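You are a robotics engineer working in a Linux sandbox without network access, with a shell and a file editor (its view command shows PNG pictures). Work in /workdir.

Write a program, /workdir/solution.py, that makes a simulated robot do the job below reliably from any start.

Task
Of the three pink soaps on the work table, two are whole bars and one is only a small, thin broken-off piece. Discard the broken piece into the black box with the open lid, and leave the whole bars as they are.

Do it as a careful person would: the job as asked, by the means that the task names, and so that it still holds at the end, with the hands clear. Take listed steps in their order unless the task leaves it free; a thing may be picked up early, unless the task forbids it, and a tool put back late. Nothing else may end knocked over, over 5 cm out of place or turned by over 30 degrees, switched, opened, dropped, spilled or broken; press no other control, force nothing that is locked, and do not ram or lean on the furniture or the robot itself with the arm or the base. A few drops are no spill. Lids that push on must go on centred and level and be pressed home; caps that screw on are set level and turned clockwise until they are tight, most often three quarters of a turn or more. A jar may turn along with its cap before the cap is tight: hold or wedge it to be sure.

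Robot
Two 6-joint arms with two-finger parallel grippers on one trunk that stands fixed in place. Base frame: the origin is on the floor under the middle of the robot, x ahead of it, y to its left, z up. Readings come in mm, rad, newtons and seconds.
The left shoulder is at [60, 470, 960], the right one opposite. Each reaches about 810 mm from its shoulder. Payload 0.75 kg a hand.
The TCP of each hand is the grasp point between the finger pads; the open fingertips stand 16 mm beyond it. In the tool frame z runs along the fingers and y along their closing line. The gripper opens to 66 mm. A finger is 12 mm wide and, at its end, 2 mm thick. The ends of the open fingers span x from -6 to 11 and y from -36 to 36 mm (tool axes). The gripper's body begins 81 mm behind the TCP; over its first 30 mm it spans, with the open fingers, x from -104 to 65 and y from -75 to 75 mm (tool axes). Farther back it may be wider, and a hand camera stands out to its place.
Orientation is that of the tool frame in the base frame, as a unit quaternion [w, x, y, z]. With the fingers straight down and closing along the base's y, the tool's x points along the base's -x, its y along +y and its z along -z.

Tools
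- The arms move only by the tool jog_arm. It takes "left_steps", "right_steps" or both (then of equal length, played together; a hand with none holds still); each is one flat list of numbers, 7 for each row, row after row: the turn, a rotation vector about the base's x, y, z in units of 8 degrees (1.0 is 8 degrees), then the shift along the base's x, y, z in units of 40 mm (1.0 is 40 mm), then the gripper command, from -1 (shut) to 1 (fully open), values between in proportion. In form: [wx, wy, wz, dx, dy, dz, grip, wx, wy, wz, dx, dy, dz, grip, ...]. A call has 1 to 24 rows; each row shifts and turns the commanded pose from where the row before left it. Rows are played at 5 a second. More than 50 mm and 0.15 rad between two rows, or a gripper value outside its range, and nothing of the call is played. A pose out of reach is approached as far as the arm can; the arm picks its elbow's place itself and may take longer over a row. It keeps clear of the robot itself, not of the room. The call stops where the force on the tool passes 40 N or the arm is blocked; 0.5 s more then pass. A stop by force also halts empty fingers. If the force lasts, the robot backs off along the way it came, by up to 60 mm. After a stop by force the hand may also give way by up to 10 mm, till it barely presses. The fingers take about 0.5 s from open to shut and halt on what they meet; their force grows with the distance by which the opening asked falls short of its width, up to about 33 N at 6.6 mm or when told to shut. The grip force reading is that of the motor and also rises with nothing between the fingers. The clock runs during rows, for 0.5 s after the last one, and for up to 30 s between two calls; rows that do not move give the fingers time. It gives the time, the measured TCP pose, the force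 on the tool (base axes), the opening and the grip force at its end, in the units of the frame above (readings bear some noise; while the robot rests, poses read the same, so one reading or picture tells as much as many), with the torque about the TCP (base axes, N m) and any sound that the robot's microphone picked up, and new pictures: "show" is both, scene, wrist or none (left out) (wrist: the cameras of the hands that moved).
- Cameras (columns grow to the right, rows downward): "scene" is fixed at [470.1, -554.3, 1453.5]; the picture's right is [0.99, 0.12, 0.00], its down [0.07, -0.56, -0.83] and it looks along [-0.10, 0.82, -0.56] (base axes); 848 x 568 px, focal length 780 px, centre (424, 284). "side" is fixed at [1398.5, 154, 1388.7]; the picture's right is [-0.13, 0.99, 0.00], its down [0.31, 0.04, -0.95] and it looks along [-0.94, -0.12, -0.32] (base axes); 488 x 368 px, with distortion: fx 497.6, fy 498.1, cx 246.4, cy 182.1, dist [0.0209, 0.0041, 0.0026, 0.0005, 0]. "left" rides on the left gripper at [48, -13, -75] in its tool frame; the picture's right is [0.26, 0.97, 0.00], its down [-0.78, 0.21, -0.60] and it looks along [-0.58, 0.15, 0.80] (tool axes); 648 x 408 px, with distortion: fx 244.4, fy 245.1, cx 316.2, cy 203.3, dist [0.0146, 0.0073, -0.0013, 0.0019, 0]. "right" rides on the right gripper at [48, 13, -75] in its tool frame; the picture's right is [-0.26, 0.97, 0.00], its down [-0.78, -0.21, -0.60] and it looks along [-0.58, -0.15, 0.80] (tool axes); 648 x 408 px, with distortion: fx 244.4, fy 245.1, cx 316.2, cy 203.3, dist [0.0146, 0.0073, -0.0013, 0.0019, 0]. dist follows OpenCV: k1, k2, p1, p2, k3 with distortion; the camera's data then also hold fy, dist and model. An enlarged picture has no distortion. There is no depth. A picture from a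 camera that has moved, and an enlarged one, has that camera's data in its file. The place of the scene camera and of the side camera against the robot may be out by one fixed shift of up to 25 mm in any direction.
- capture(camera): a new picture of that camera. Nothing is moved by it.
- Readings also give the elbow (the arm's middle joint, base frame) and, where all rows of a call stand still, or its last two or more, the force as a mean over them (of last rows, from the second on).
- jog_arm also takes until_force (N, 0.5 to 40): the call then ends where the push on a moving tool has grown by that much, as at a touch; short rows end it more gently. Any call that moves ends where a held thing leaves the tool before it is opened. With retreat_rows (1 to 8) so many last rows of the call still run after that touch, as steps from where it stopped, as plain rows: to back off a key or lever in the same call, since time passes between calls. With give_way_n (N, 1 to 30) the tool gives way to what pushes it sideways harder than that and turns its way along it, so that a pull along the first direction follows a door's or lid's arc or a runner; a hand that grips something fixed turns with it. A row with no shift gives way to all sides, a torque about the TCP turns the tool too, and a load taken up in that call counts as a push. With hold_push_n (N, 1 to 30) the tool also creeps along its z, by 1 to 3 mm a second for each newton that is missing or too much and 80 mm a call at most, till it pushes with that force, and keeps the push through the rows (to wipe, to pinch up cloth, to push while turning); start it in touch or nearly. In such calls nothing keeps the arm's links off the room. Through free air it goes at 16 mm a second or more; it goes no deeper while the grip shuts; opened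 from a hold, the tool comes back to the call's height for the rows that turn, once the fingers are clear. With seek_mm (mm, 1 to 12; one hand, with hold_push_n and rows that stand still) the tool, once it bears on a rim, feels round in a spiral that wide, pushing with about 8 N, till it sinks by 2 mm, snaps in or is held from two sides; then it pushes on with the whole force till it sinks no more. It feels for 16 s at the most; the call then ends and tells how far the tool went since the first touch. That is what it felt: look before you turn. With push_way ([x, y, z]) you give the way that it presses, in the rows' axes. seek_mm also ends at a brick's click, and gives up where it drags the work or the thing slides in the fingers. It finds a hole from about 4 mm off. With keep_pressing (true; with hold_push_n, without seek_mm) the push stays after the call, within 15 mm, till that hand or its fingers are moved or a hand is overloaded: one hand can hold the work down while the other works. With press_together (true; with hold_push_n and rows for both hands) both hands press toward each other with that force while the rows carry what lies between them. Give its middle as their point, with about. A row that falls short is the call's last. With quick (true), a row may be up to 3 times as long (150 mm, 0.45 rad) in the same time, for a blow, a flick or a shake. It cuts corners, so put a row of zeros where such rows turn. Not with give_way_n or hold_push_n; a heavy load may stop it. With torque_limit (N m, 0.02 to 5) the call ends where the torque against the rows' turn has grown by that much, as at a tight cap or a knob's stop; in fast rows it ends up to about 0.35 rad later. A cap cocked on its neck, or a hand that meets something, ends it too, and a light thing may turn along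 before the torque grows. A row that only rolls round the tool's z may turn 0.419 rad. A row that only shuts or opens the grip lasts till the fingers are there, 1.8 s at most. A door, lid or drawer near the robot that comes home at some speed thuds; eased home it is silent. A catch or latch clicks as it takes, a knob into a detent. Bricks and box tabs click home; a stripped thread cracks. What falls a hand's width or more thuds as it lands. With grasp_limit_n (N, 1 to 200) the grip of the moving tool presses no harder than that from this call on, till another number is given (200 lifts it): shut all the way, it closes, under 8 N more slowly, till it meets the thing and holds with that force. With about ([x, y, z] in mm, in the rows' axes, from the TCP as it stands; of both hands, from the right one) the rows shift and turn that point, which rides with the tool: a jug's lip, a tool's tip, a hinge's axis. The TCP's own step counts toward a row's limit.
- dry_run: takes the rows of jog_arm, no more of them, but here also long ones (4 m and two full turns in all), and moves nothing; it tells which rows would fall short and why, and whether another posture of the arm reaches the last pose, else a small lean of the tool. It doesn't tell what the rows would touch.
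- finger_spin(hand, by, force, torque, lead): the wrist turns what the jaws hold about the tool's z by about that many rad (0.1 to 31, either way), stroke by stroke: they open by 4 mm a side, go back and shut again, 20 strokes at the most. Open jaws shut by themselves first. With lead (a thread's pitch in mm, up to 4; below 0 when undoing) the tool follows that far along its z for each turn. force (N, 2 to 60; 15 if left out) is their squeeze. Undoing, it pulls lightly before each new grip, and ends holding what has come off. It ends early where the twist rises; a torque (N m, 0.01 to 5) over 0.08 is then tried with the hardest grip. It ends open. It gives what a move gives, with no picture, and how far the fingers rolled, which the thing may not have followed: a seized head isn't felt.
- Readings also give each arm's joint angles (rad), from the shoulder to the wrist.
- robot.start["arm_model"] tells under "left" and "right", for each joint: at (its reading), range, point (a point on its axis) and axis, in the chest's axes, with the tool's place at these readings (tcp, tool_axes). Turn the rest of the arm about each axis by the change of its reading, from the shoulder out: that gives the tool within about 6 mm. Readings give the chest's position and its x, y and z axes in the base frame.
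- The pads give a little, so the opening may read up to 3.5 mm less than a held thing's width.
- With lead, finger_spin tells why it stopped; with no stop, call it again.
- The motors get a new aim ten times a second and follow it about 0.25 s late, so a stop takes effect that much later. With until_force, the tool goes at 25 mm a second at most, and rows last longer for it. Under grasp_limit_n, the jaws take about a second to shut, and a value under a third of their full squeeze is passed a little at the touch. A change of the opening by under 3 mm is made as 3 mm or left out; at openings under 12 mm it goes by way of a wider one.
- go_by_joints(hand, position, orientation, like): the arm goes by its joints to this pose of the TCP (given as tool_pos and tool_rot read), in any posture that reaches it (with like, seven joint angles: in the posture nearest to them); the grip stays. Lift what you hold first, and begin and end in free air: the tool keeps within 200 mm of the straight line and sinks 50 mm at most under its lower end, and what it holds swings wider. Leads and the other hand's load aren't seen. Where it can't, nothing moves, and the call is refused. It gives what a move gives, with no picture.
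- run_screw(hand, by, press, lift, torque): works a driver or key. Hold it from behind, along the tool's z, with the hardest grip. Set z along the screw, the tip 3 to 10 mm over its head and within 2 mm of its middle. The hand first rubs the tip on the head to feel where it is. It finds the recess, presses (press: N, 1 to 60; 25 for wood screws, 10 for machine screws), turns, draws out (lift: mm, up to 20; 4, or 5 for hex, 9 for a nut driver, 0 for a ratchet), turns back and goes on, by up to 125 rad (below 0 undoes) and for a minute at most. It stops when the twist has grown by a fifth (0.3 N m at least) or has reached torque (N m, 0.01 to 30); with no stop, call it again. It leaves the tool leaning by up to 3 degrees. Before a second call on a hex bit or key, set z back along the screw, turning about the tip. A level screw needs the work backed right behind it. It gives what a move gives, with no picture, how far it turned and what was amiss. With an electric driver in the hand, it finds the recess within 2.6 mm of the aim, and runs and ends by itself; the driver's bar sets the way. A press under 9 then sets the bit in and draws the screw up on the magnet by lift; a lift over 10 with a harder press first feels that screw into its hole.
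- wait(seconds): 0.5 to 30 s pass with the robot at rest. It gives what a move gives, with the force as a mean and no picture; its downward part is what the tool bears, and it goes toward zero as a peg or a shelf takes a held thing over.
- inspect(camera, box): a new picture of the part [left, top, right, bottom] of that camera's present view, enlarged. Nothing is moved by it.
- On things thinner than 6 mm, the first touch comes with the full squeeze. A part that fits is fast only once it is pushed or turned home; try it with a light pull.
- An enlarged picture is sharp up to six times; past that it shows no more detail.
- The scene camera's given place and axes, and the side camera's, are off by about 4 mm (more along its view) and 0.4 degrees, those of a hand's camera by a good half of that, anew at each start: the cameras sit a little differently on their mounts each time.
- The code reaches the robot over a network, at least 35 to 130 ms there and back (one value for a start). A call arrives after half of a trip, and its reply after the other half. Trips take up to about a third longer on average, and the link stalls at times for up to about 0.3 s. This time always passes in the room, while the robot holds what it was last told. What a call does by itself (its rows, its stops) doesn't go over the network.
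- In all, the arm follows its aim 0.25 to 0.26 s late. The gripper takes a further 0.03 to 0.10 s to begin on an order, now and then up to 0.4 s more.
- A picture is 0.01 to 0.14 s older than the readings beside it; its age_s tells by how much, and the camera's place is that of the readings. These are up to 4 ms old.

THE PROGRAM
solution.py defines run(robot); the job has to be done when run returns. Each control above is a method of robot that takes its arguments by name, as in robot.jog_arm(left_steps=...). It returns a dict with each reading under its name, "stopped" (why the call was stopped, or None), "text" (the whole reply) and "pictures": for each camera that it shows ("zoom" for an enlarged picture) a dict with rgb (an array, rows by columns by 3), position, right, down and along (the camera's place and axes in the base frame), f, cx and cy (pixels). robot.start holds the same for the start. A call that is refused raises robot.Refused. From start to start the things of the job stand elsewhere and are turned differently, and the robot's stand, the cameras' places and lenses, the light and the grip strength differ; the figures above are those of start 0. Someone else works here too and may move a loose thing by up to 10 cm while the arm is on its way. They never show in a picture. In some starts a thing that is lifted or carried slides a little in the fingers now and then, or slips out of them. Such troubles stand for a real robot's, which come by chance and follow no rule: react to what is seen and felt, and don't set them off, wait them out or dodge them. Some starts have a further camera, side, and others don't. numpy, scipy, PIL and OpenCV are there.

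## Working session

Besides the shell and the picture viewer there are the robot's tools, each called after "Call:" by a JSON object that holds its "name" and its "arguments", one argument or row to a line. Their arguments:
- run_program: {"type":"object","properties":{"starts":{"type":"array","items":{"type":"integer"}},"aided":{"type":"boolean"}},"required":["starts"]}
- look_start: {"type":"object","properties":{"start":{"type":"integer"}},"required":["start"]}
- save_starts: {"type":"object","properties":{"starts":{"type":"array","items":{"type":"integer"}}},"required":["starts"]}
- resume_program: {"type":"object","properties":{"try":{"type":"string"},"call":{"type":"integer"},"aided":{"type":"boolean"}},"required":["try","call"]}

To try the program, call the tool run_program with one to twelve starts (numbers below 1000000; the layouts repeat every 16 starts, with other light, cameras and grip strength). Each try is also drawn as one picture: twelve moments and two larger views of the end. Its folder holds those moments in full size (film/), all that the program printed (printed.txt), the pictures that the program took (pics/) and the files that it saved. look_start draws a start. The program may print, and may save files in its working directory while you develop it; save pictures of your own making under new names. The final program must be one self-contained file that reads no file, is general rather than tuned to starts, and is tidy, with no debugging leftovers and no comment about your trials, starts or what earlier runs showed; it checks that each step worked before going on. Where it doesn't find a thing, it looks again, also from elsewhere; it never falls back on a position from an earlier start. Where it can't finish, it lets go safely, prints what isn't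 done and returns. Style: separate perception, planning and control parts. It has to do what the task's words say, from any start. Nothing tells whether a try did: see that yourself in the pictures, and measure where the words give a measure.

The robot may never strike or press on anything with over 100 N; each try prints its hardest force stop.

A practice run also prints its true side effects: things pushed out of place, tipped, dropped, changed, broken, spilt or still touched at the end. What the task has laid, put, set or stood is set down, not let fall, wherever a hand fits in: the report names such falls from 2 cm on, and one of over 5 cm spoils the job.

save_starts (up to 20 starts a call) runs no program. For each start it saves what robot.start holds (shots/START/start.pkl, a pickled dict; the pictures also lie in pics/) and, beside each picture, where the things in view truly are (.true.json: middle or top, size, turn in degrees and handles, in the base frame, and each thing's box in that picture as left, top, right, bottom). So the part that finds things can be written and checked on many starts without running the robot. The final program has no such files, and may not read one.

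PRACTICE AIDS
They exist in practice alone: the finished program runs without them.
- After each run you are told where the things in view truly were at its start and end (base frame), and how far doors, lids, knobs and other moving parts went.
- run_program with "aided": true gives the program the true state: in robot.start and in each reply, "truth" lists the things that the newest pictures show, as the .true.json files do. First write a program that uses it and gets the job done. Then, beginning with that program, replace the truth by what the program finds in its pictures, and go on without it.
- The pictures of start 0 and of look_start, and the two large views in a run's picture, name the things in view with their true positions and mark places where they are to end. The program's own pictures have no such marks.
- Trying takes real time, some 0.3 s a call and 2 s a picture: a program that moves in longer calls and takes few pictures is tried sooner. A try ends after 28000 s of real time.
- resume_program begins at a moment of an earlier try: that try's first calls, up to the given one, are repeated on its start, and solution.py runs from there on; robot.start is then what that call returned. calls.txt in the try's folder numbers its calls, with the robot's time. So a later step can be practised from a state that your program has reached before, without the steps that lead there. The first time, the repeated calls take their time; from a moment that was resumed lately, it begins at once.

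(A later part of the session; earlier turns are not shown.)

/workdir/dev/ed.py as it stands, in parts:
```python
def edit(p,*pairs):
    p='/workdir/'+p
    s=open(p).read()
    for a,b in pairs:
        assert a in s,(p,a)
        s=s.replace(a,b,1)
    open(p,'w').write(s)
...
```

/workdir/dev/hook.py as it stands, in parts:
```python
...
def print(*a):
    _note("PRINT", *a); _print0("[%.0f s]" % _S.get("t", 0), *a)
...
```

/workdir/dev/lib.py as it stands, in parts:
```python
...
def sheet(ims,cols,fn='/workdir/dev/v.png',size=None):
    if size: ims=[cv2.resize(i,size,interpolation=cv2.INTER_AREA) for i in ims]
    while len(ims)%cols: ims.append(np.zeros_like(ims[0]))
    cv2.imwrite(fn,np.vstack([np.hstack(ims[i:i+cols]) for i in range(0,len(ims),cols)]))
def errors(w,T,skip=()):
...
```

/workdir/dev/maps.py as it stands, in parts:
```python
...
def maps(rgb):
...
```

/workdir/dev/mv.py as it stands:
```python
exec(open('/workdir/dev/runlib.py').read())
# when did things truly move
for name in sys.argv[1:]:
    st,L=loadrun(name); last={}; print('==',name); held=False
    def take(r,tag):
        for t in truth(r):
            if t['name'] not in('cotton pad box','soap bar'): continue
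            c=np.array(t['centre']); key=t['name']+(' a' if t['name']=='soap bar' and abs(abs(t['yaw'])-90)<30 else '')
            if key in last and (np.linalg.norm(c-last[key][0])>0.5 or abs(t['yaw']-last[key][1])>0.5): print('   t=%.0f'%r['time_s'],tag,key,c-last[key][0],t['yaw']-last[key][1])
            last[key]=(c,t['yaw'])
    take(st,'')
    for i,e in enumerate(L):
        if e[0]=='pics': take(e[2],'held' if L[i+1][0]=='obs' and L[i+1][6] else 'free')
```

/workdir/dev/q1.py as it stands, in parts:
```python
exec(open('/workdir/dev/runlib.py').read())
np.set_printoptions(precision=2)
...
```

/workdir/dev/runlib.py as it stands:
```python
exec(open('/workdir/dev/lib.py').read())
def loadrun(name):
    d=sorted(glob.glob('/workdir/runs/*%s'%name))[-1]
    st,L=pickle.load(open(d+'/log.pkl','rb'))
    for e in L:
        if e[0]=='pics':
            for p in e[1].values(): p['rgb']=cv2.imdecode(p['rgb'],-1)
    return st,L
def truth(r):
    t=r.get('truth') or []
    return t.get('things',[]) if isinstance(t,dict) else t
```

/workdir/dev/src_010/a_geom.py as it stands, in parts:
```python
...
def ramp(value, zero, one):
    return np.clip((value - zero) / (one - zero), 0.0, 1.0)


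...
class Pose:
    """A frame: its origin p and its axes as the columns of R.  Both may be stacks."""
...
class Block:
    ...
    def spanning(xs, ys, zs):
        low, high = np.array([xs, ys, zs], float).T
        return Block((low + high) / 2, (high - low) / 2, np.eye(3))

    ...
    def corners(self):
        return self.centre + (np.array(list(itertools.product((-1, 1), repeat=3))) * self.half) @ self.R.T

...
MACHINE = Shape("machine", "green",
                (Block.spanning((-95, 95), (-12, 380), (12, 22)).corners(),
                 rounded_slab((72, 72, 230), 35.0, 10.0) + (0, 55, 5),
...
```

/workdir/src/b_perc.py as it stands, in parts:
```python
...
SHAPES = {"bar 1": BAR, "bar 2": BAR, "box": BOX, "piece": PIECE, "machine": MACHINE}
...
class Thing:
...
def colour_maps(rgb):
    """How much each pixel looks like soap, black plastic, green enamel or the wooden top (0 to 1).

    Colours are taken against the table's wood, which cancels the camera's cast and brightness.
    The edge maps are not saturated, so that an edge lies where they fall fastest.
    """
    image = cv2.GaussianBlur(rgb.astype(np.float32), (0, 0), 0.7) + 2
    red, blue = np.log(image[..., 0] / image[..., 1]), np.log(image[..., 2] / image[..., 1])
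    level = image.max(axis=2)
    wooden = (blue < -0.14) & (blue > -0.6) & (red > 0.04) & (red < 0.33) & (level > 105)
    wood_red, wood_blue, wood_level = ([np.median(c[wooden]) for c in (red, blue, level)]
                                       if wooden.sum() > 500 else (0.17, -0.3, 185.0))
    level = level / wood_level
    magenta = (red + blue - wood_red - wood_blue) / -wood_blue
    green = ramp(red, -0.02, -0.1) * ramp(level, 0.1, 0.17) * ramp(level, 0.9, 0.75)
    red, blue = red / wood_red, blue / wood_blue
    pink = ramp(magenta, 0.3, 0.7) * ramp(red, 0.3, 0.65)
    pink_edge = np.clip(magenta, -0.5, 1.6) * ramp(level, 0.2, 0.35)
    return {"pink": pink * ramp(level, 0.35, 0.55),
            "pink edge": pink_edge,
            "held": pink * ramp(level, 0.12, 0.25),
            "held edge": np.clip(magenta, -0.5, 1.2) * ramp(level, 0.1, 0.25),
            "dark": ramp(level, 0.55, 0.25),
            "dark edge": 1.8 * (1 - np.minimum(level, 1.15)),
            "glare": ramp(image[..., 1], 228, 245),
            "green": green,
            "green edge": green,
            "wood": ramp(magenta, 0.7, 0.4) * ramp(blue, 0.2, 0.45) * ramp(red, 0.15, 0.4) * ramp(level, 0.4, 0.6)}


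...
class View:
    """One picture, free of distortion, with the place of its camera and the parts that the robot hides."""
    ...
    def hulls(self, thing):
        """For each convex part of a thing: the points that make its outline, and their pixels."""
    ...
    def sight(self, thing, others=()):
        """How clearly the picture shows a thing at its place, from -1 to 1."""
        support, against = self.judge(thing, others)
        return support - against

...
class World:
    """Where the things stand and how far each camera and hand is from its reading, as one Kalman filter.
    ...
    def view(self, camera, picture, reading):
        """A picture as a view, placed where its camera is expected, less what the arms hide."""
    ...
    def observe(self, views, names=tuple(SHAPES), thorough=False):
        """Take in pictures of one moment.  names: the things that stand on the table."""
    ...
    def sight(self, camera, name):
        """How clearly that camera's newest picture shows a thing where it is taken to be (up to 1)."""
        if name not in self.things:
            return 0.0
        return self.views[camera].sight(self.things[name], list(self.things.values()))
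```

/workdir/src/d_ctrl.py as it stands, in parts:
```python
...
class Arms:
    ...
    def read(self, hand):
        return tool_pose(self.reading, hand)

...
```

View /workdir/dev/v.png

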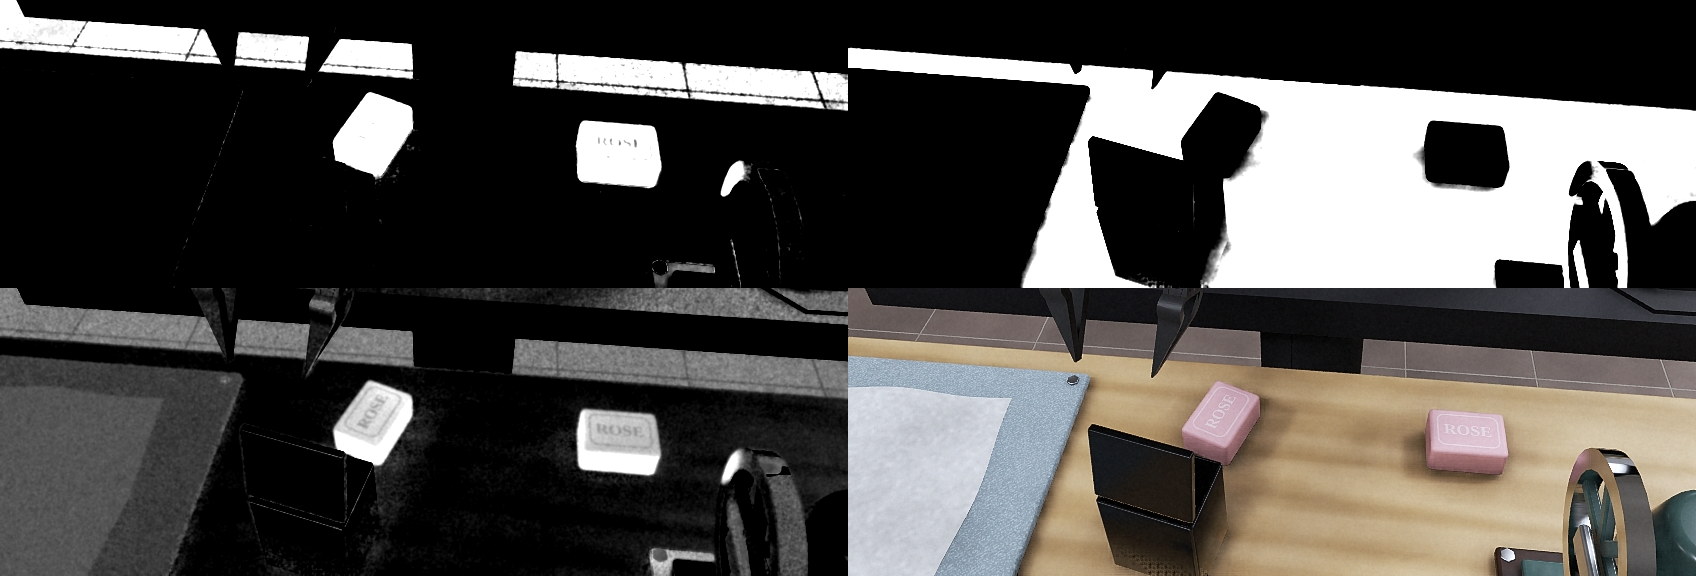

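```bash
cd /workdir && export OMP_NUM_THREADS=1 OPENBLAS_NUM_THREADS=1 && cat > dev/q2.py <<'EOF'
exec(open('/workdir/dev/runlib.py').read())
import matplotlib; matplotlib.use('Agg')
EOF
python dev/q2.py 2>&1 | tail -1
cat > dev/q2.py <<'EOF'
exec(open('/workdir/dev/runlib.py').read())
def ml(rgb):
    image = cv2.GaussianBlur(rgb.astype(np.float32), (0, 0), 0.7) + 2
    red, blue = np.log(image[..., 0] / image[..., 1]), np.log(image[..., 2] / image[..., 1])
    level = image.max(axis=2)
    wooden = (blue < -0.14) & (blue > -0.6) & (red > 0.04) & (red < 0.33) & (level > 105)
    wr, wb, wl = ([np.median(c[wooden]) for c in (red, blue, level)] if wooden.sum() > 500 else (0.17, -0.3, 185.0))
    return (red + blue - wr - wb) / -wb, level/wl, red/wr
H={k:np.zeros((100,160)) for k in ('soap','other')}; H2={k:np.zeros((100,160)) for k in ('soap','other')}
rows=[]
for name in sys.argv[1:]:
    st,L=loadrun(name)
    P=[(e,L[i+1]) for i,e in enumerate(L[:-1]) if e[0]=='pics' and L[i+1][0]=='obs']
    for k,(e,o) in enumerate(P):
        if not o[4] and k%3: continue
        for vc,fp,fR,sh,rv,op in o[1]:
            v=View(vc,e[1][vc],e[2]); v.frame=Pose(fp,fR); v.open=np.unpackbits(op)[:v.open.size].reshape(v.open.shape)
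            m=np.zeros(v.open.shape,np.uint8)
            for n,(pp,y) in o[2].items():
                if SHAPES[n].colour=='pink':
                    for _,px in v.hulls(Thing(SHAPES[n],pp,y)): cv2.fillConvexPoly(m,np.clip(px,-3000,3000).astype(np.int32),1)
            inn=(cv2.erode(m,np.ones((5,5),np.uint8))>0)&(v.open>0)&(v.maps['pink']>0.3); out=(cv2.dilate(m,np.ones((15,15),np.uint8))==0)&(v.open>0)&(cv2.erode(v.maps['pink'].astype(np.float32),np.ones((3,3)))>0.5)
            a,l,r=ml(v.rgb)
            for key,s in (('soap',inn),('other',out)):
                if s.sum():
                    H[key]+=np.histogram2d(l[s],a[s],(100,160),((0,2),(0,3.2)))[0]/max(s.sum(),500)
                    H2[key]+=np.histogram2d(r[s],a[s],(100,160),((0,4),(0,3.2)))[0]/max(s.sum(),500)
ims=[]
for h,top in ((H,2),(H2,4)):
    im=np.zeros((100,160,3)); 
    im[...,1]=np.clip(np.log10(h['soap']/h['soap'].max()+1e-9)/3+1,0,1); im[...,2]=np.clip(np.log10(h['other']/h['other'].max()+1e-9)/3+1,0,1)
    im=cv2.resize((255*im[::-1]).astype(np.uint8),None,fx=5,fy=5,interpolation=cv2.INTER_NEAREST)
    for x in np.arange(0,3.2,0.5): cv2.line(im,(int(x*250),0),(int(x*250),500),(120,120,120),1); cv2.putText(im,'%.1f'%x,(int(x*250),495),0,0.4,(255,255,255))
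    for y in np.arange(0,top,top/8): cv2.line(im,(0,int(500-y*500/top)),(800,int(500-y*500/top)),(120,120,120),1); cv2.putText(im,'%.2f'%y,(0,int(500-y*500/top)),0,0.4,(255,255,255))
    ims.append(im)
sheet(ims,2)
EOF
time python dev/q2.py $(cd runs; ls -d 010* 011* 012*)
```

```text
ModuleNotFoundError: No module named 'matplotlib'
real	0m38.426s
user	0m36.322s
sys	0m1.404s
```

View /workdir/dev/v.png

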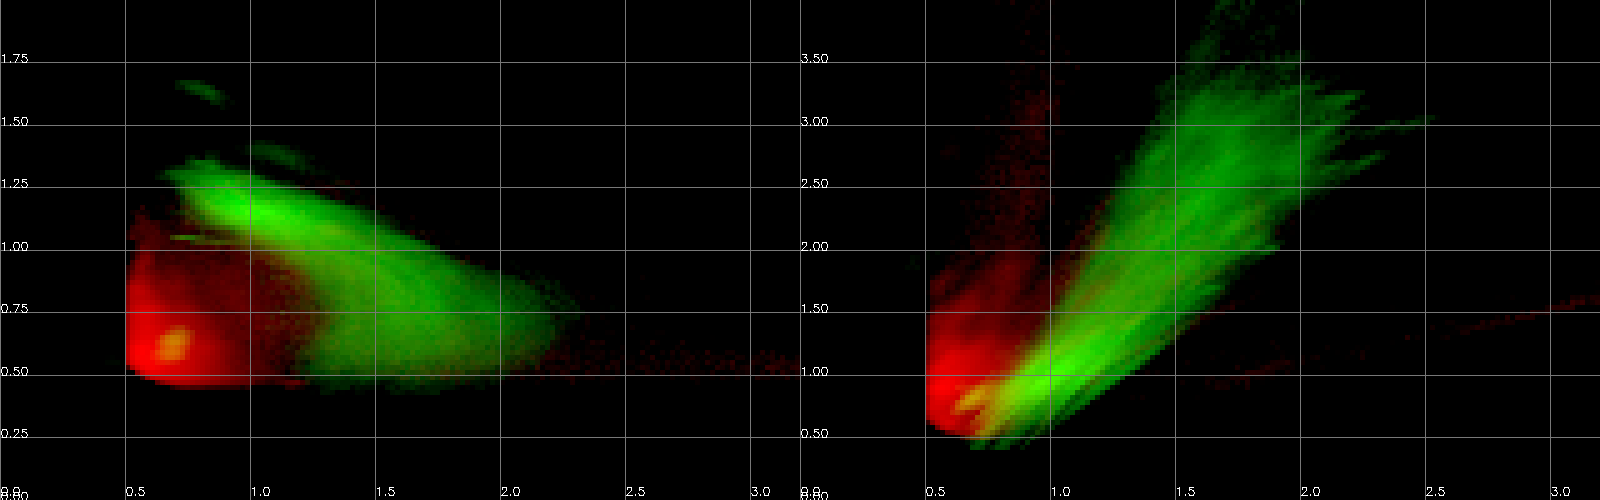

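```bash
cd /workdir && export OMP_NUM_THREADS=1 OPENBLAS_NUM_THREADS=1 && cat dev/ed.py && cat dev/t5.py && python - <<'EOF'
import sys; sys.path.insert(0,'/workdir/dev')
p='/workdir/src/b_perc.py'; s=open(p).read()
s=s.replace('''    return {"pink": pink * ramp(level, 0.35, 0.55),
''','''    return {"pink": pink * ramp(level, 0.35, 0.55) * ramp(magenta + level, 1.4, 1.7),
''')
s=s.replace('''    Colours are taken against the table's wood, which cancels the camera's cast and brightness.
''','''    Colours are taken against the table's wood, which cancels the camera's cast and brightness.
    Soap is bright where it is pale and deep pink where it is shaded; the floor tiles are neither.
''')
open(p,'w').write(s)
EOF
R=$(cd runs; ls -d 008* 010* 011* 012*); A=$(echo $R | cut -d' ' -f1-17); B=$(echo $R | cut -d' ' -f18-)
(python dev/replay.py none $A > dev/o1.txt 2>&1 &) ; timeout 560 python dev/replay.py none $B > dev/o2.txt 2>&1; sleep 10; cat dev/o1.txt dev/o2.txt
```

```text
def edit(p,*pairs):
    p='/workdir/'+p
    s=open(p).read()
    for a,b in pairs:
        assert a in s,(p,a)
        s=s.replace(a,b,1)
    open(p,'w').write(s)
def between(p,a,b,new):
    p='/workdir/'+p
    s=open(p).read(); i=s.index(a); j=s.index(b,i) if b else len(s)
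    open(p,'w').write(s[:i]+new+s[j:])
exec(open('/workdir/dev/lib.py').read())
import time
order=sys.argv[1].split(',')
for s in eval(sys.argv[2]):
    d,T=load(s); t0=time.time()
    w=World(d); out=[]
    for c in order:
        w.observe([w.view(c,d['pictures'][c],d)],thorough=False)
        out.append(c[:2]+':'+''.join(n[0]+n[-1]+' ' for n in w.things))
    w.observe([w.view(c,d['pictures'][c],d) for c in order],thorough=True)
    print(s,'%.1fs'%(time.time()-t0),errors(w,T),'|',' '.join('%s:%s'%(n[0]+n[-1],'/'.join('%d'%round(10*w.sight(c,n)) for c in order)) for n in w.things),flush=True)
008_start1 14s
008_start2
22s
   look 11 t=74 new [] gone [] ['box off [-3.  4. -6.]']
   look 12 t=78 new [] gone [] ['box off [-8.  9. -9.]']
   look 13 t=83 new [] gone [] ['box off [ -7.   8. -10.]']
   look 14 t=90 new [] gone [] ['box off [ 9. 25. -4.]']
   look 15 t=99 new [] gone [] ['box off [ 9. 24. -3.]']
   look 16 t=101 new [] gone [] ['box off [ 9. 24. -3.]']
   look 17 t=106 new [] gone [] ['box off [ 7. 24. -1.]']
   look 18 t=110 new [] gone [] ['box off [ 7. 24. -1.]']
008_start3
14s
   look 3 t=36 new ['piece'] gone [] []
008_start4 13s
008_start5
12s
   look 4 t=43 new ['piece'] gone [] []
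008_start6 12s
010_start10
16s
   look 4 t=33 new ['piece'] gone [] []
010_start11
22s
   look 14 t=84 new ['piece'] gone [] ['piece off [ 0. -5.  2.]']
010_start12 21s
010_start14 13s
010_start15 17s
010_start2 17s
010_start8 39s
010_start9 17s
011_start11 16s
011_start16 22s
011_start17 15s
011_start18 20s
011_start19 20s
011_start20 20s
011_start21 19s
011_start8
22s
   look 3 t=32 new ['piece'] gone [] []
012_start22
23s
   look 1 t=8 new [] gone [] ['machine off [ 1. 31.  1.]']
   look 2 t=28 new [] gone [] ['machine off [ 1. 31.  1.]']
   look 3 t=30 new [] gone [] ['machine off [ 1. 31.  1.]']
   look 4 t=35 new ['piece'] gone [] ['machine off [ 1. 31.  1.]']
   look 5 t=43 new [] gone [] ['machine off [  0. -19.   1.]']
   look 6 t=66 new [] gone [] ['machine off [  0. -19.   1.]']
   look 7 t=69 new [] gone [] ['machine off [  1. -19.   1.]']
   look 8 t=73 new [] gone [] ['machine off [  0. -19.   1.]']
012_start23 17s
012_start24 16s
012_start25 15s
012_start26 14s
012_start27 13s
012_start28 33s
012_start29 16s
012_start30 16s
012_start31 17s
012_start32 18s
012_start33 17s
```

```bash
cd /workdir && export OMP_NUM_THREADS=1 OPENBLAS_NUM_THREADS=1 && python dev/mv.py 008_start2; python dev/rv.py 008_start2 "[10,12,14]" | grep box; cp dev/v.png dev/v1.png; python dev/rv.py 012_start22 "[1]" | grep mach
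```

```text
== 008_start2
   t=72 held cotton pad box [ 1. -1.  0.] 1.0
   t=74 held cotton pad box [ 3. -4.  0.] 5.0
   t=78 held cotton pad box [ 5. -5.  0.] 3.0
   t=90 held cotton pad box [-16. -17.   0.] -6.0
   t=106 held cotton pad box [3. 0. 0.] -2.0
   t=123 held cotton pad box [-15.   7.   0.] -2.0
10 box [572. 100. 840.] 242 ['left', 'right', 'scene', 'side'] [('scene', array([0.2, 0. ])), ('left', array([0.2, 0. ]))]
12 box [572. 100. 840.] 242 ['left', 'right', 'scene', 'side'] [('scene', array([0. , 0.1])), ('left', array([0.2, 0. ]))]
14 box [573.  99. 840.] 241 ['left', 'right', 'scene', 'side'] [('scene', array([0.1, 0.1])), ('left', array([0. , 0.1]))]
1 machine [623. 362. 840.] 1 [] [('scene', array([0.1, 0.1])), ('side', array([0., 0.])), ('left', array([0.1, 0. ])), ('right', array([0.1, 0. ]))]Traceback (most recent call last):
  File "/workdir/dev/mv.py", line 13, in <module>
    if e[0]=='pics': take(e[2],'held' if L[i+1][0]=='obs' and L[i+1][6] else 'free')
                                         ~^^^^^
IndexError: list index out of range
```

View /workdir/dev/v1.png

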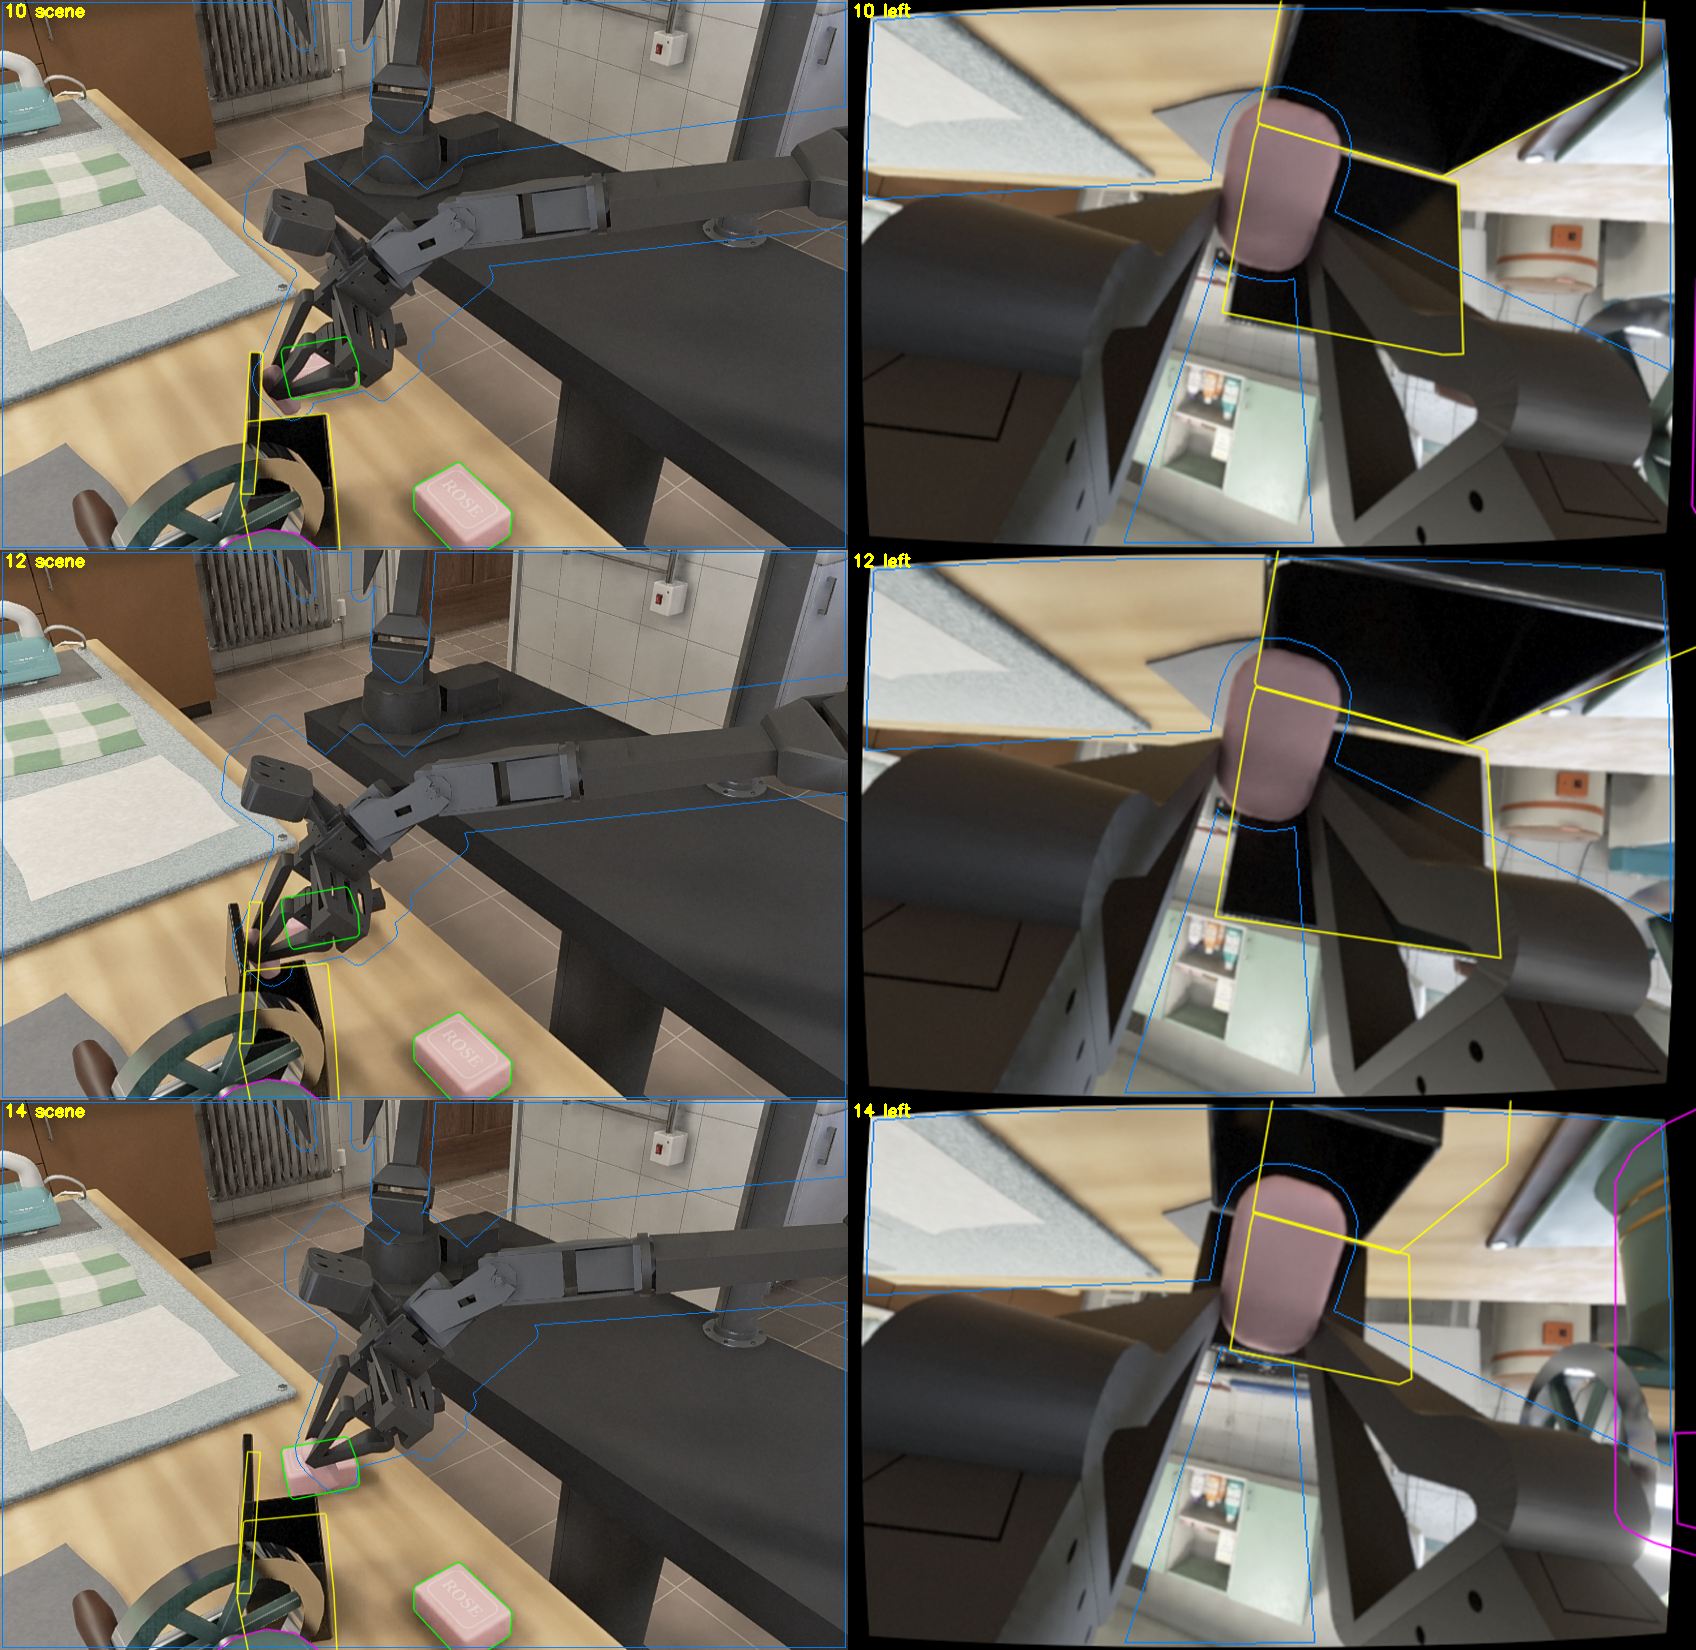

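View /workdir/dev/v.png

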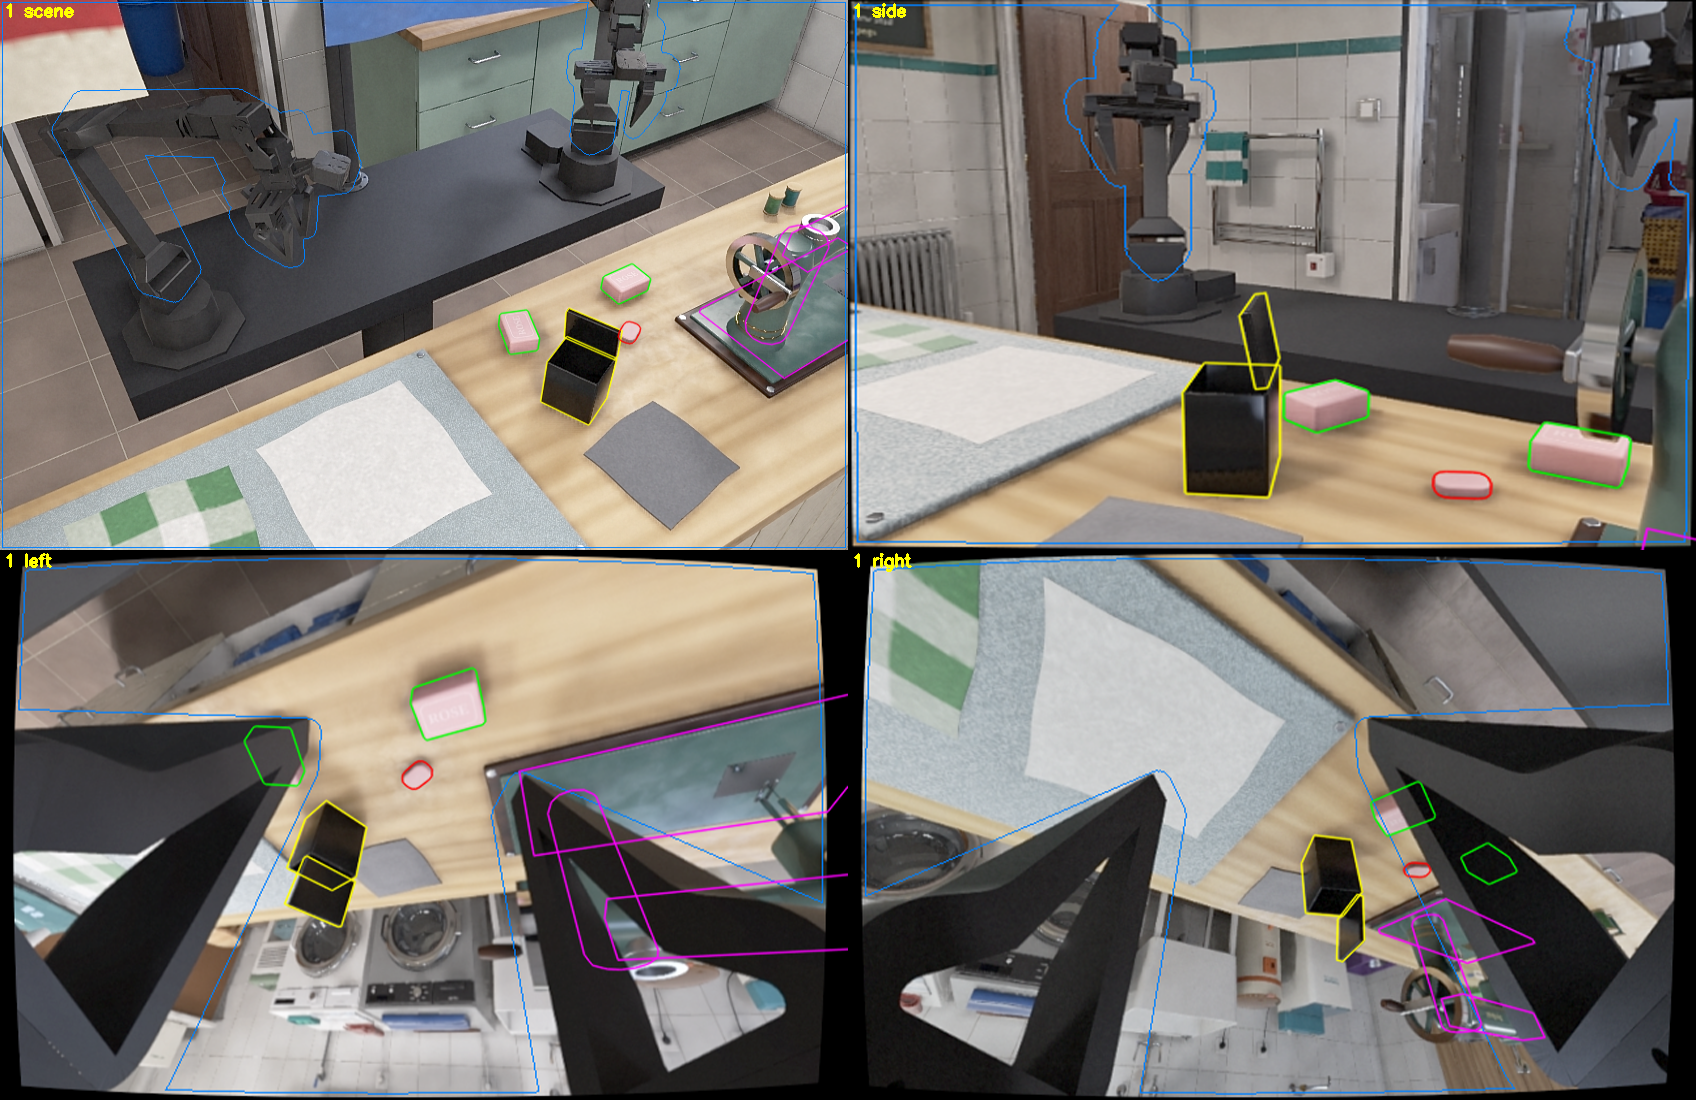

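```bash
cd /workdir && export OMP_NUM_THREADS=1 OPENBLAS_NUM_THREADS=1 && for f in runs/01[012]*/notes.txt; do grep -E "look .* (sl|sr) - " $f | grep -v "pe:" | sed -E 's/.*bx:([-0-9.]+)\/([-0-9.]+).*/\1 \2/' | awk -v f=$f 'BEGIN{m=9;h=9}{s=$1+$2; if(s<m)m=s; if(NR>1&&$2<h)h=$2}END{print f,m,h}'; done | sort -k2 -n | head -12
cat > dev/q3.py <<'EOF'
# machine error after the first survey of logged runs
exec(open('/workdir/dev/runlib.py').read())
drop=sys.argv[1].split(',')
for name in sys.argv[2:]:
    st,L=loadrun(name); w=World(st)
    for c in [c for c in ('scene','side','left','right') if c in st['pictures'] and c not in drop]: w.observe([w.view(c,st['pictures'][c],st)])
    e,o=[(e,L[i+1]) for i,e in enumerate(L[:-1]) if e[0]=='pics' and L[i+1][0]=='obs'][0]
    vs=[w.view(c,p,e[2]) for c,p in e[1].items() if c not in drop]
    w.observe(vs,o[3],o[4])
    T=truth(st)+truth(e[2])
    print(name,errors(w,T),' '.join('%.2f'%w.sight(v.camera,'machine') for v in vs),flush=True)
EOF
R=$(cd runs; ls -d 008* 010* 011* 012*); A=$(echo $R | cut -d' ' -f1-17); B=$(echo $R | cut -d' ' -f18-)
(python dev/q3.py side $A > dev/o1.txt 2>&1 &) ; timeout 560 python dev/q3.py side $B > dev/o2.txt 2>&1; sleep 8; cat dev/o1.txt dev/o2.txt
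```

```text
runs/010_start10/notes.txt -0.08 -0.19
runs/010_start9/notes.txt 0.19 0.26
runs/010_start8/notes.txt 0.25 -0.08
runs/011_start17/notes.txt 0.29 0.08
runs/010_start11/notes.txt 0.3 -0.06
runs/011_start11/notes.txt 0.34 0.24
runs/010_start15/notes.txt 0.43 0.12
runs/012_start32/notes.txt 0.44 0.32
runs/010_start2/notes.txt 0.45 0.20
runs/011_start21/notes.txt 0.48 0.08
runs/010_start12/notes.txt 0.49 0.07
runs/010_start14/notes.txt 0.5 0.16
008_start1 common [-0.9 -3.5] b1[0 0 0 0] b2[0 1 0 0] bx[0 0 0 0] pe[0 0 1 0] me[1 6 0 0] 0.02 0.36 0.20
008_start2 common [ 2.  -0.7] b1[-1  0  0  0] b2[ 0 -1  0  0] bx[ 0  0  0 -1] pe[ 1  0  1 -1] me[2 2 0 2] 0.06 0.28 0.28
008_start3 common [1.3 1.6] b1[1 0 0 1] b2[-1 -1  0  0] bx[0 0 0 0] pe[0 0 0 2] me[5 7 0 1] 0.14 0.20 0.28
008_start4 common [1.7 0.4] b1[0 1 0 0] b2[ 0 -1  0  0] bx[ 0 -1  0 -1] pe[0 1 0 0] me[1 7 0 0] 0.32 0.23 0.18
008_start5 common [-2.3 -2.3] b1[ 0 -1  0  0] b2[0 0 0 0] bx[-2  0  0 -1] pe[0 0 1 0] me[-1  4  0 -1] 0.00 0.20 0.36
008_start6 common [ 0.2 -0.4] b1[1 0 0 0] b2[0 0 0 0] bx[ 0 -1  0 -1] pe[ 0  1  0 -1] me[ 2 10  0  1] -0.01 0.11 0.24
010_start10 common [-3.7 -0.5] b1[-1 -2  0  1] b2[0 0 0 0] bx[0 1 0 1] pe[0 0 0 0] me[-1  2  0  0] 0.14 0.30 0.22
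010_start11 common [-0.6 -3.3] b1[ 0 -2  0  0] b2[0 1 0 0] bx[2 1 0 1] pe[-1 -1  0  0] me[-3  2  0  0] 0.31 0.16 0.32
010_start12 common [ 4.8 -5.7] b1[0 0 0 0] b2[0 0 0 0] bx[ 1 -1  0  0] pe[0 0 0 2] me[3 3 0 0] 0.09 0.30 0.33
010_start14 common [-2.  -2.5] b1[0 1 0 0] b2[ 0 -1  0  0] bx[0 0 0 0] pe[ 0  0  1 -1] me[-2  4  0  1] 0.00 0.26 0.26
010_start15 common [3.8 1.4] b1[1 0 0 0] b2[-1 -2  0  0] bx[0 0 0 0] pe[0 0 1 3] me[-3  1  0 -3] 0.25 0.15 0.46
010_start2 common [ 2.  -1.2] b1[0 0 0 0] b2[ 0 -1  0  0] bx[ 0  0  0 -1] pe[ 1  0  1 -1] me[2 2 0 1] 0.06 0.28 0.33
010_start8 common [2.2 3. ] b1[0 0 0 0] b2[0 0 0 0] bx[0 0 0 0] pe[0 0 0 0] me[-3  4  0  1] 0.11 0.22 0.05
010_start9 common [ 0.  -2.5] b1[0 0 0 0] b2[-1  0  0  0] bx[0 1 0 0] pe[0 0 1 0] me[-1  5  0  0] 0.05 0.32 0.31
011_start11 common [-0.3 -3.3] b1[ 0 -2  0  0] b2[0 1 0 0] bx[2 1 0 1] pe[-1 -1  1  0] me[-3  2  0  0] 0.31 0.16 0.32
011_start16 common [3.5 1.3] b1[0 1 0 0] b2[ 0 -2  0  0] bx[0 0 0 0] pe[0 0 1 1] me[-3  3  0  0] 0.51 0.23 0.31
011_start17 common [-3.  -5.1] b1[0 0 0 0] b2[-1 -1  0  0] bx[1 0 0 2] pe[0 1 1 2] me[-3  7  0  1] 0.00 0.28 0.30
011_start18 common [ 3.8 -0.1] b1[0 0 0 0] b2[ 0 -1  0  0] bx[0 0 0 1] pe[ 1  0  1 -1] me[1 4 0 1] 0.11 0.32 0.22
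011_start19 common [-1.7 -1.4] b1[ 0  1  0 -1] b2[0 0 0 0] bx[-1 -2  0  0] pe[ 1  0  0 -1] me[4 2 0 0] 0.11 0.23 0.05
011_start20 common [4.2 4.8] b1[-1  0  0  0] b2[0 1 0 0] bx[ 0 -1  0  0] pe[ 0  0  0 -1] me[2 5 0 0] 0.54 0.27 0.41
011_start21 common [-2.4 -1.3] b1[0 0 0 0] b2[ 0  0  0 -1] bx[0 0 0 0] pe[1 0 1 0] me[4 1 0 1] 0.09 0.32 0.32
011_start8 common [2.2 3.1] b1[0 0 0 0] b2[0 0 0 0] bx[0 0 0 0] pe[0 0 0 0] me[-1  4  0  0] 0.13 0.10 0.13
012_start22 common [1.5 2.4] b1[0 0 0 0] b2[0 0 0 1] bx[1 0 0 0] pe[0 1 0 0] me[  1 -14   0   1] 0.08 0.13 -0.01
012_start23 common [ 2.2 -1.5] b1[0 0 0 0] b2[ 0 -1  0  0] bx[0 1 0 2] pe[0 0 0 1] me[1 4 0 1] 0.03 0.30 0.19
012_start24 common [-3.   1.9] b1[1 0 0 0] b2[0 0 0 0] bx[-1  0  0  1] pe[0 0 0 0] me[1 6 0 1] 0.17 0.13 0.32
012_start25 common [-2.9 -2.8] b1[0 1 0 0] b2[ 0 -1  0  0] bx[-1  0  0  0] pe[1 0 1 0] me[-2  6  0  1] 0.00 0.25 0.27
012_start26 common [-5.7 -2.9] b1[-1  0  0  0] b2[0 0 0 0] bx[ 0 -1  0 -1] pe[0 1 0 0] me[-1 -1  0  0] 0.00 0.26 0.35
012_start27 common [-1.5 -1.9] b1[0 1 0 0] b2[ 1 -2  0  0] bx[-2  1  0  0] pe[ 0 -1  0 -3] me[2 4 0 1] 0.00 0.23 0.27
012_start28 common [ 5.2 -1.7] b1[1 1 0 0] b2[-2 -1  0  1] bx[0 0 0 1] pe[0 0 0 4] me[0 7 0 3] 0.01 0.22 0.35
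012_start29 common [-1.9 -0.3] b1[0 0 0 0] b2[ 0 -1  0  0] bx[0 0 0 0] pe[-1  1  1  1] me[2 3 0 1] 0.08 0.34 0.22
012_start30 common [-2.9 -3.8] b1[1 0 0 0] b2[-2 -1  0  1] bx[1 3 0 0] pe[-1  0  0 -2] me[-5  6  0  2] 0.04 0.23 0.32
012_start31 common [ 4.4 -1.8] b1[ 0 -1  0  0] b2[0 1 0 0] bx[0 0 0 0] pe[0 0 1 1] me[-1  3  0  0] 0.29 0.27 0.34
012_start32 common [-3.2 -0.7] b1[0 1 0 0] b2[-1 -2  0  0] bx[1 0 0 0] pe[0 0 1 1] me[-4  3  0  1] 0.09 0.18 0.32
012_start33 common [-2.5 -4.1] b1[1 0 0 0] b2[-1  0  0 -2] bx[-1 -2  0  0] pe[1 0 1 0] me[1 3 0 0] 0.03 0.38 0.27
```

```bash
cd /workdir && export OMP_NUM_THREADS=1 OPENBLAS_NUM_THREADS=1 && rm -rf dev/src_012 && cp -r src dev/src_012 && python - <<'EOF'
import sys; sys.path.insert(0,'/workdir/dev')
from ed import *
edit('src/b_perc.py',('''    red, blue = red / wood_red''','''    board = ramp(level, 0.6, 0.35) * cv2.dilate(cv2.blur(green, (7, 7)), np.ones((51, 51), np.uint8))
    green = np.maximum(green, board)
    red, blue = red / wood_red'''))
edit('src/a_geom.py',('Block.spanning((-95, 95), (-12, 380), (12, 22)).corners()','Block.spanning((-110, 110), (-32, 400), (0, 20)).corners()'))
EOF
R=$(cd runs; ls -d 008* 010* 011* 012*); A=$(echo $R | cut -d' ' -f1-17); B=$(echo $R | cut -d' ' -f18-)
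(python dev/q3.py side $A > dev/o1.txt 2>&1 &) ; timeout 560 python dev/q3.py side $B > dev/o2.txt 2>&1; sleep 12; cat dev/o1.txt dev/o2.txt | sed -E 's/common.*me/me/'; python dev/rv.py 012_start22 "[1]" | grep mach
```

```text
008_start1 me[2 2 0 1] -0.04 0.17 0.23
008_start2 me[1 3 0 1] 0.02 0.22 0.17
008_start3 me[2 4 0 0] 0.04 0.14 0.18
008_start4 me[ 6 11  0  0] -0.04 0.04 0.05
008_start5 me[2 1 0 0] -0.02 0.08 0.22
008_start6 me[2 4 0 1] 0.05 0.11 0.12
010_start10 me[0 2 0 0] 0.06 0.08 0.08
010_start11 me[7 8 0 0] -0.10 -0.03 0.06
010_start12 me[-2  2  0 -4] 0.03 0.09 0.22
010_start14 me[-1  3  0  1] 0.00 0.11 0.10
010_start15 me[-4  1  0 -3] 0.23 0.02 0.27
010_start2 me[1 2 0 1] 0.02 0.22 0.14
010_start8 common [2.2 3. ] b1[0 0 0 0] b2[0 0 0 0] bx[0 0 0 0] pe[0 0 0 0] machine:NONE 0.00 0.00 0.00
010_start9 me[-1  6  0  1] 0.03 0.21 0.24
011_start11 me[7 8 0 0] -0.11 -0.02 0.06
011_start16 me[1 5 0 0] 0.02 0.08 0.19
011_start17 me[-2  5  0  1] 0.00 0.10 0.26
011_start18 me[2 1 0 1] 0.06 0.20 0.12
011_start19 common [-1.7 -1.4] b1[ 0  1  0 -1] b2[0 0 0 0] bx[-1 -2  0  0] pe[ 1  0  0 -1] machine:NONE 0.00 0.00 0.00
011_start20 me[2 5 0 0] 0.41 0.10 0.23
011_start21 me[ 1 -1  0 -4] 0.10 -0.01 0.30
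011_start8 common [2.2 3.1] b1[0 0 0 0] b2[0 0 0 0] bx[0 0 0 0] pe[0 0 0 0] machine:NONE 0.00 0.00 0.00
012_start22 common [1.6 2.4] b1[0 0 0 0] b2[0 0 0 1] bx[1 0 0 0] pe[0 1 0 0] machine:NONE 0.00 0.00 0.00
012_start23 me[1 3 0 1] 0.00 0.13 0.14
012_start24 me[0 6 0 0] 0.03 0.10 0.22
012_start25 me[0 9 0 1] 0.00 0.12 0.16
012_start26 me[-2  0  0 -3] 0.00 0.06 0.21
012_start27 me[1 4 0 0] 0.00 0.13 0.11
012_start28 me[-6  7  0 -4] 0.03 0.06 0.35
012_start29 me[1 9 0 1] 0.00 0.14 0.21
012_start30 me[-5  6  0  2] -0.02 0.10 0.21
012_start31 me[5 7 0 0] -0.02 -0.03 0.15
012_start32 me[-4  3  0  1] -0.13 0.10 0.25
012_start33 me[2 1 0 0] 0.01 0.16 0.24
```

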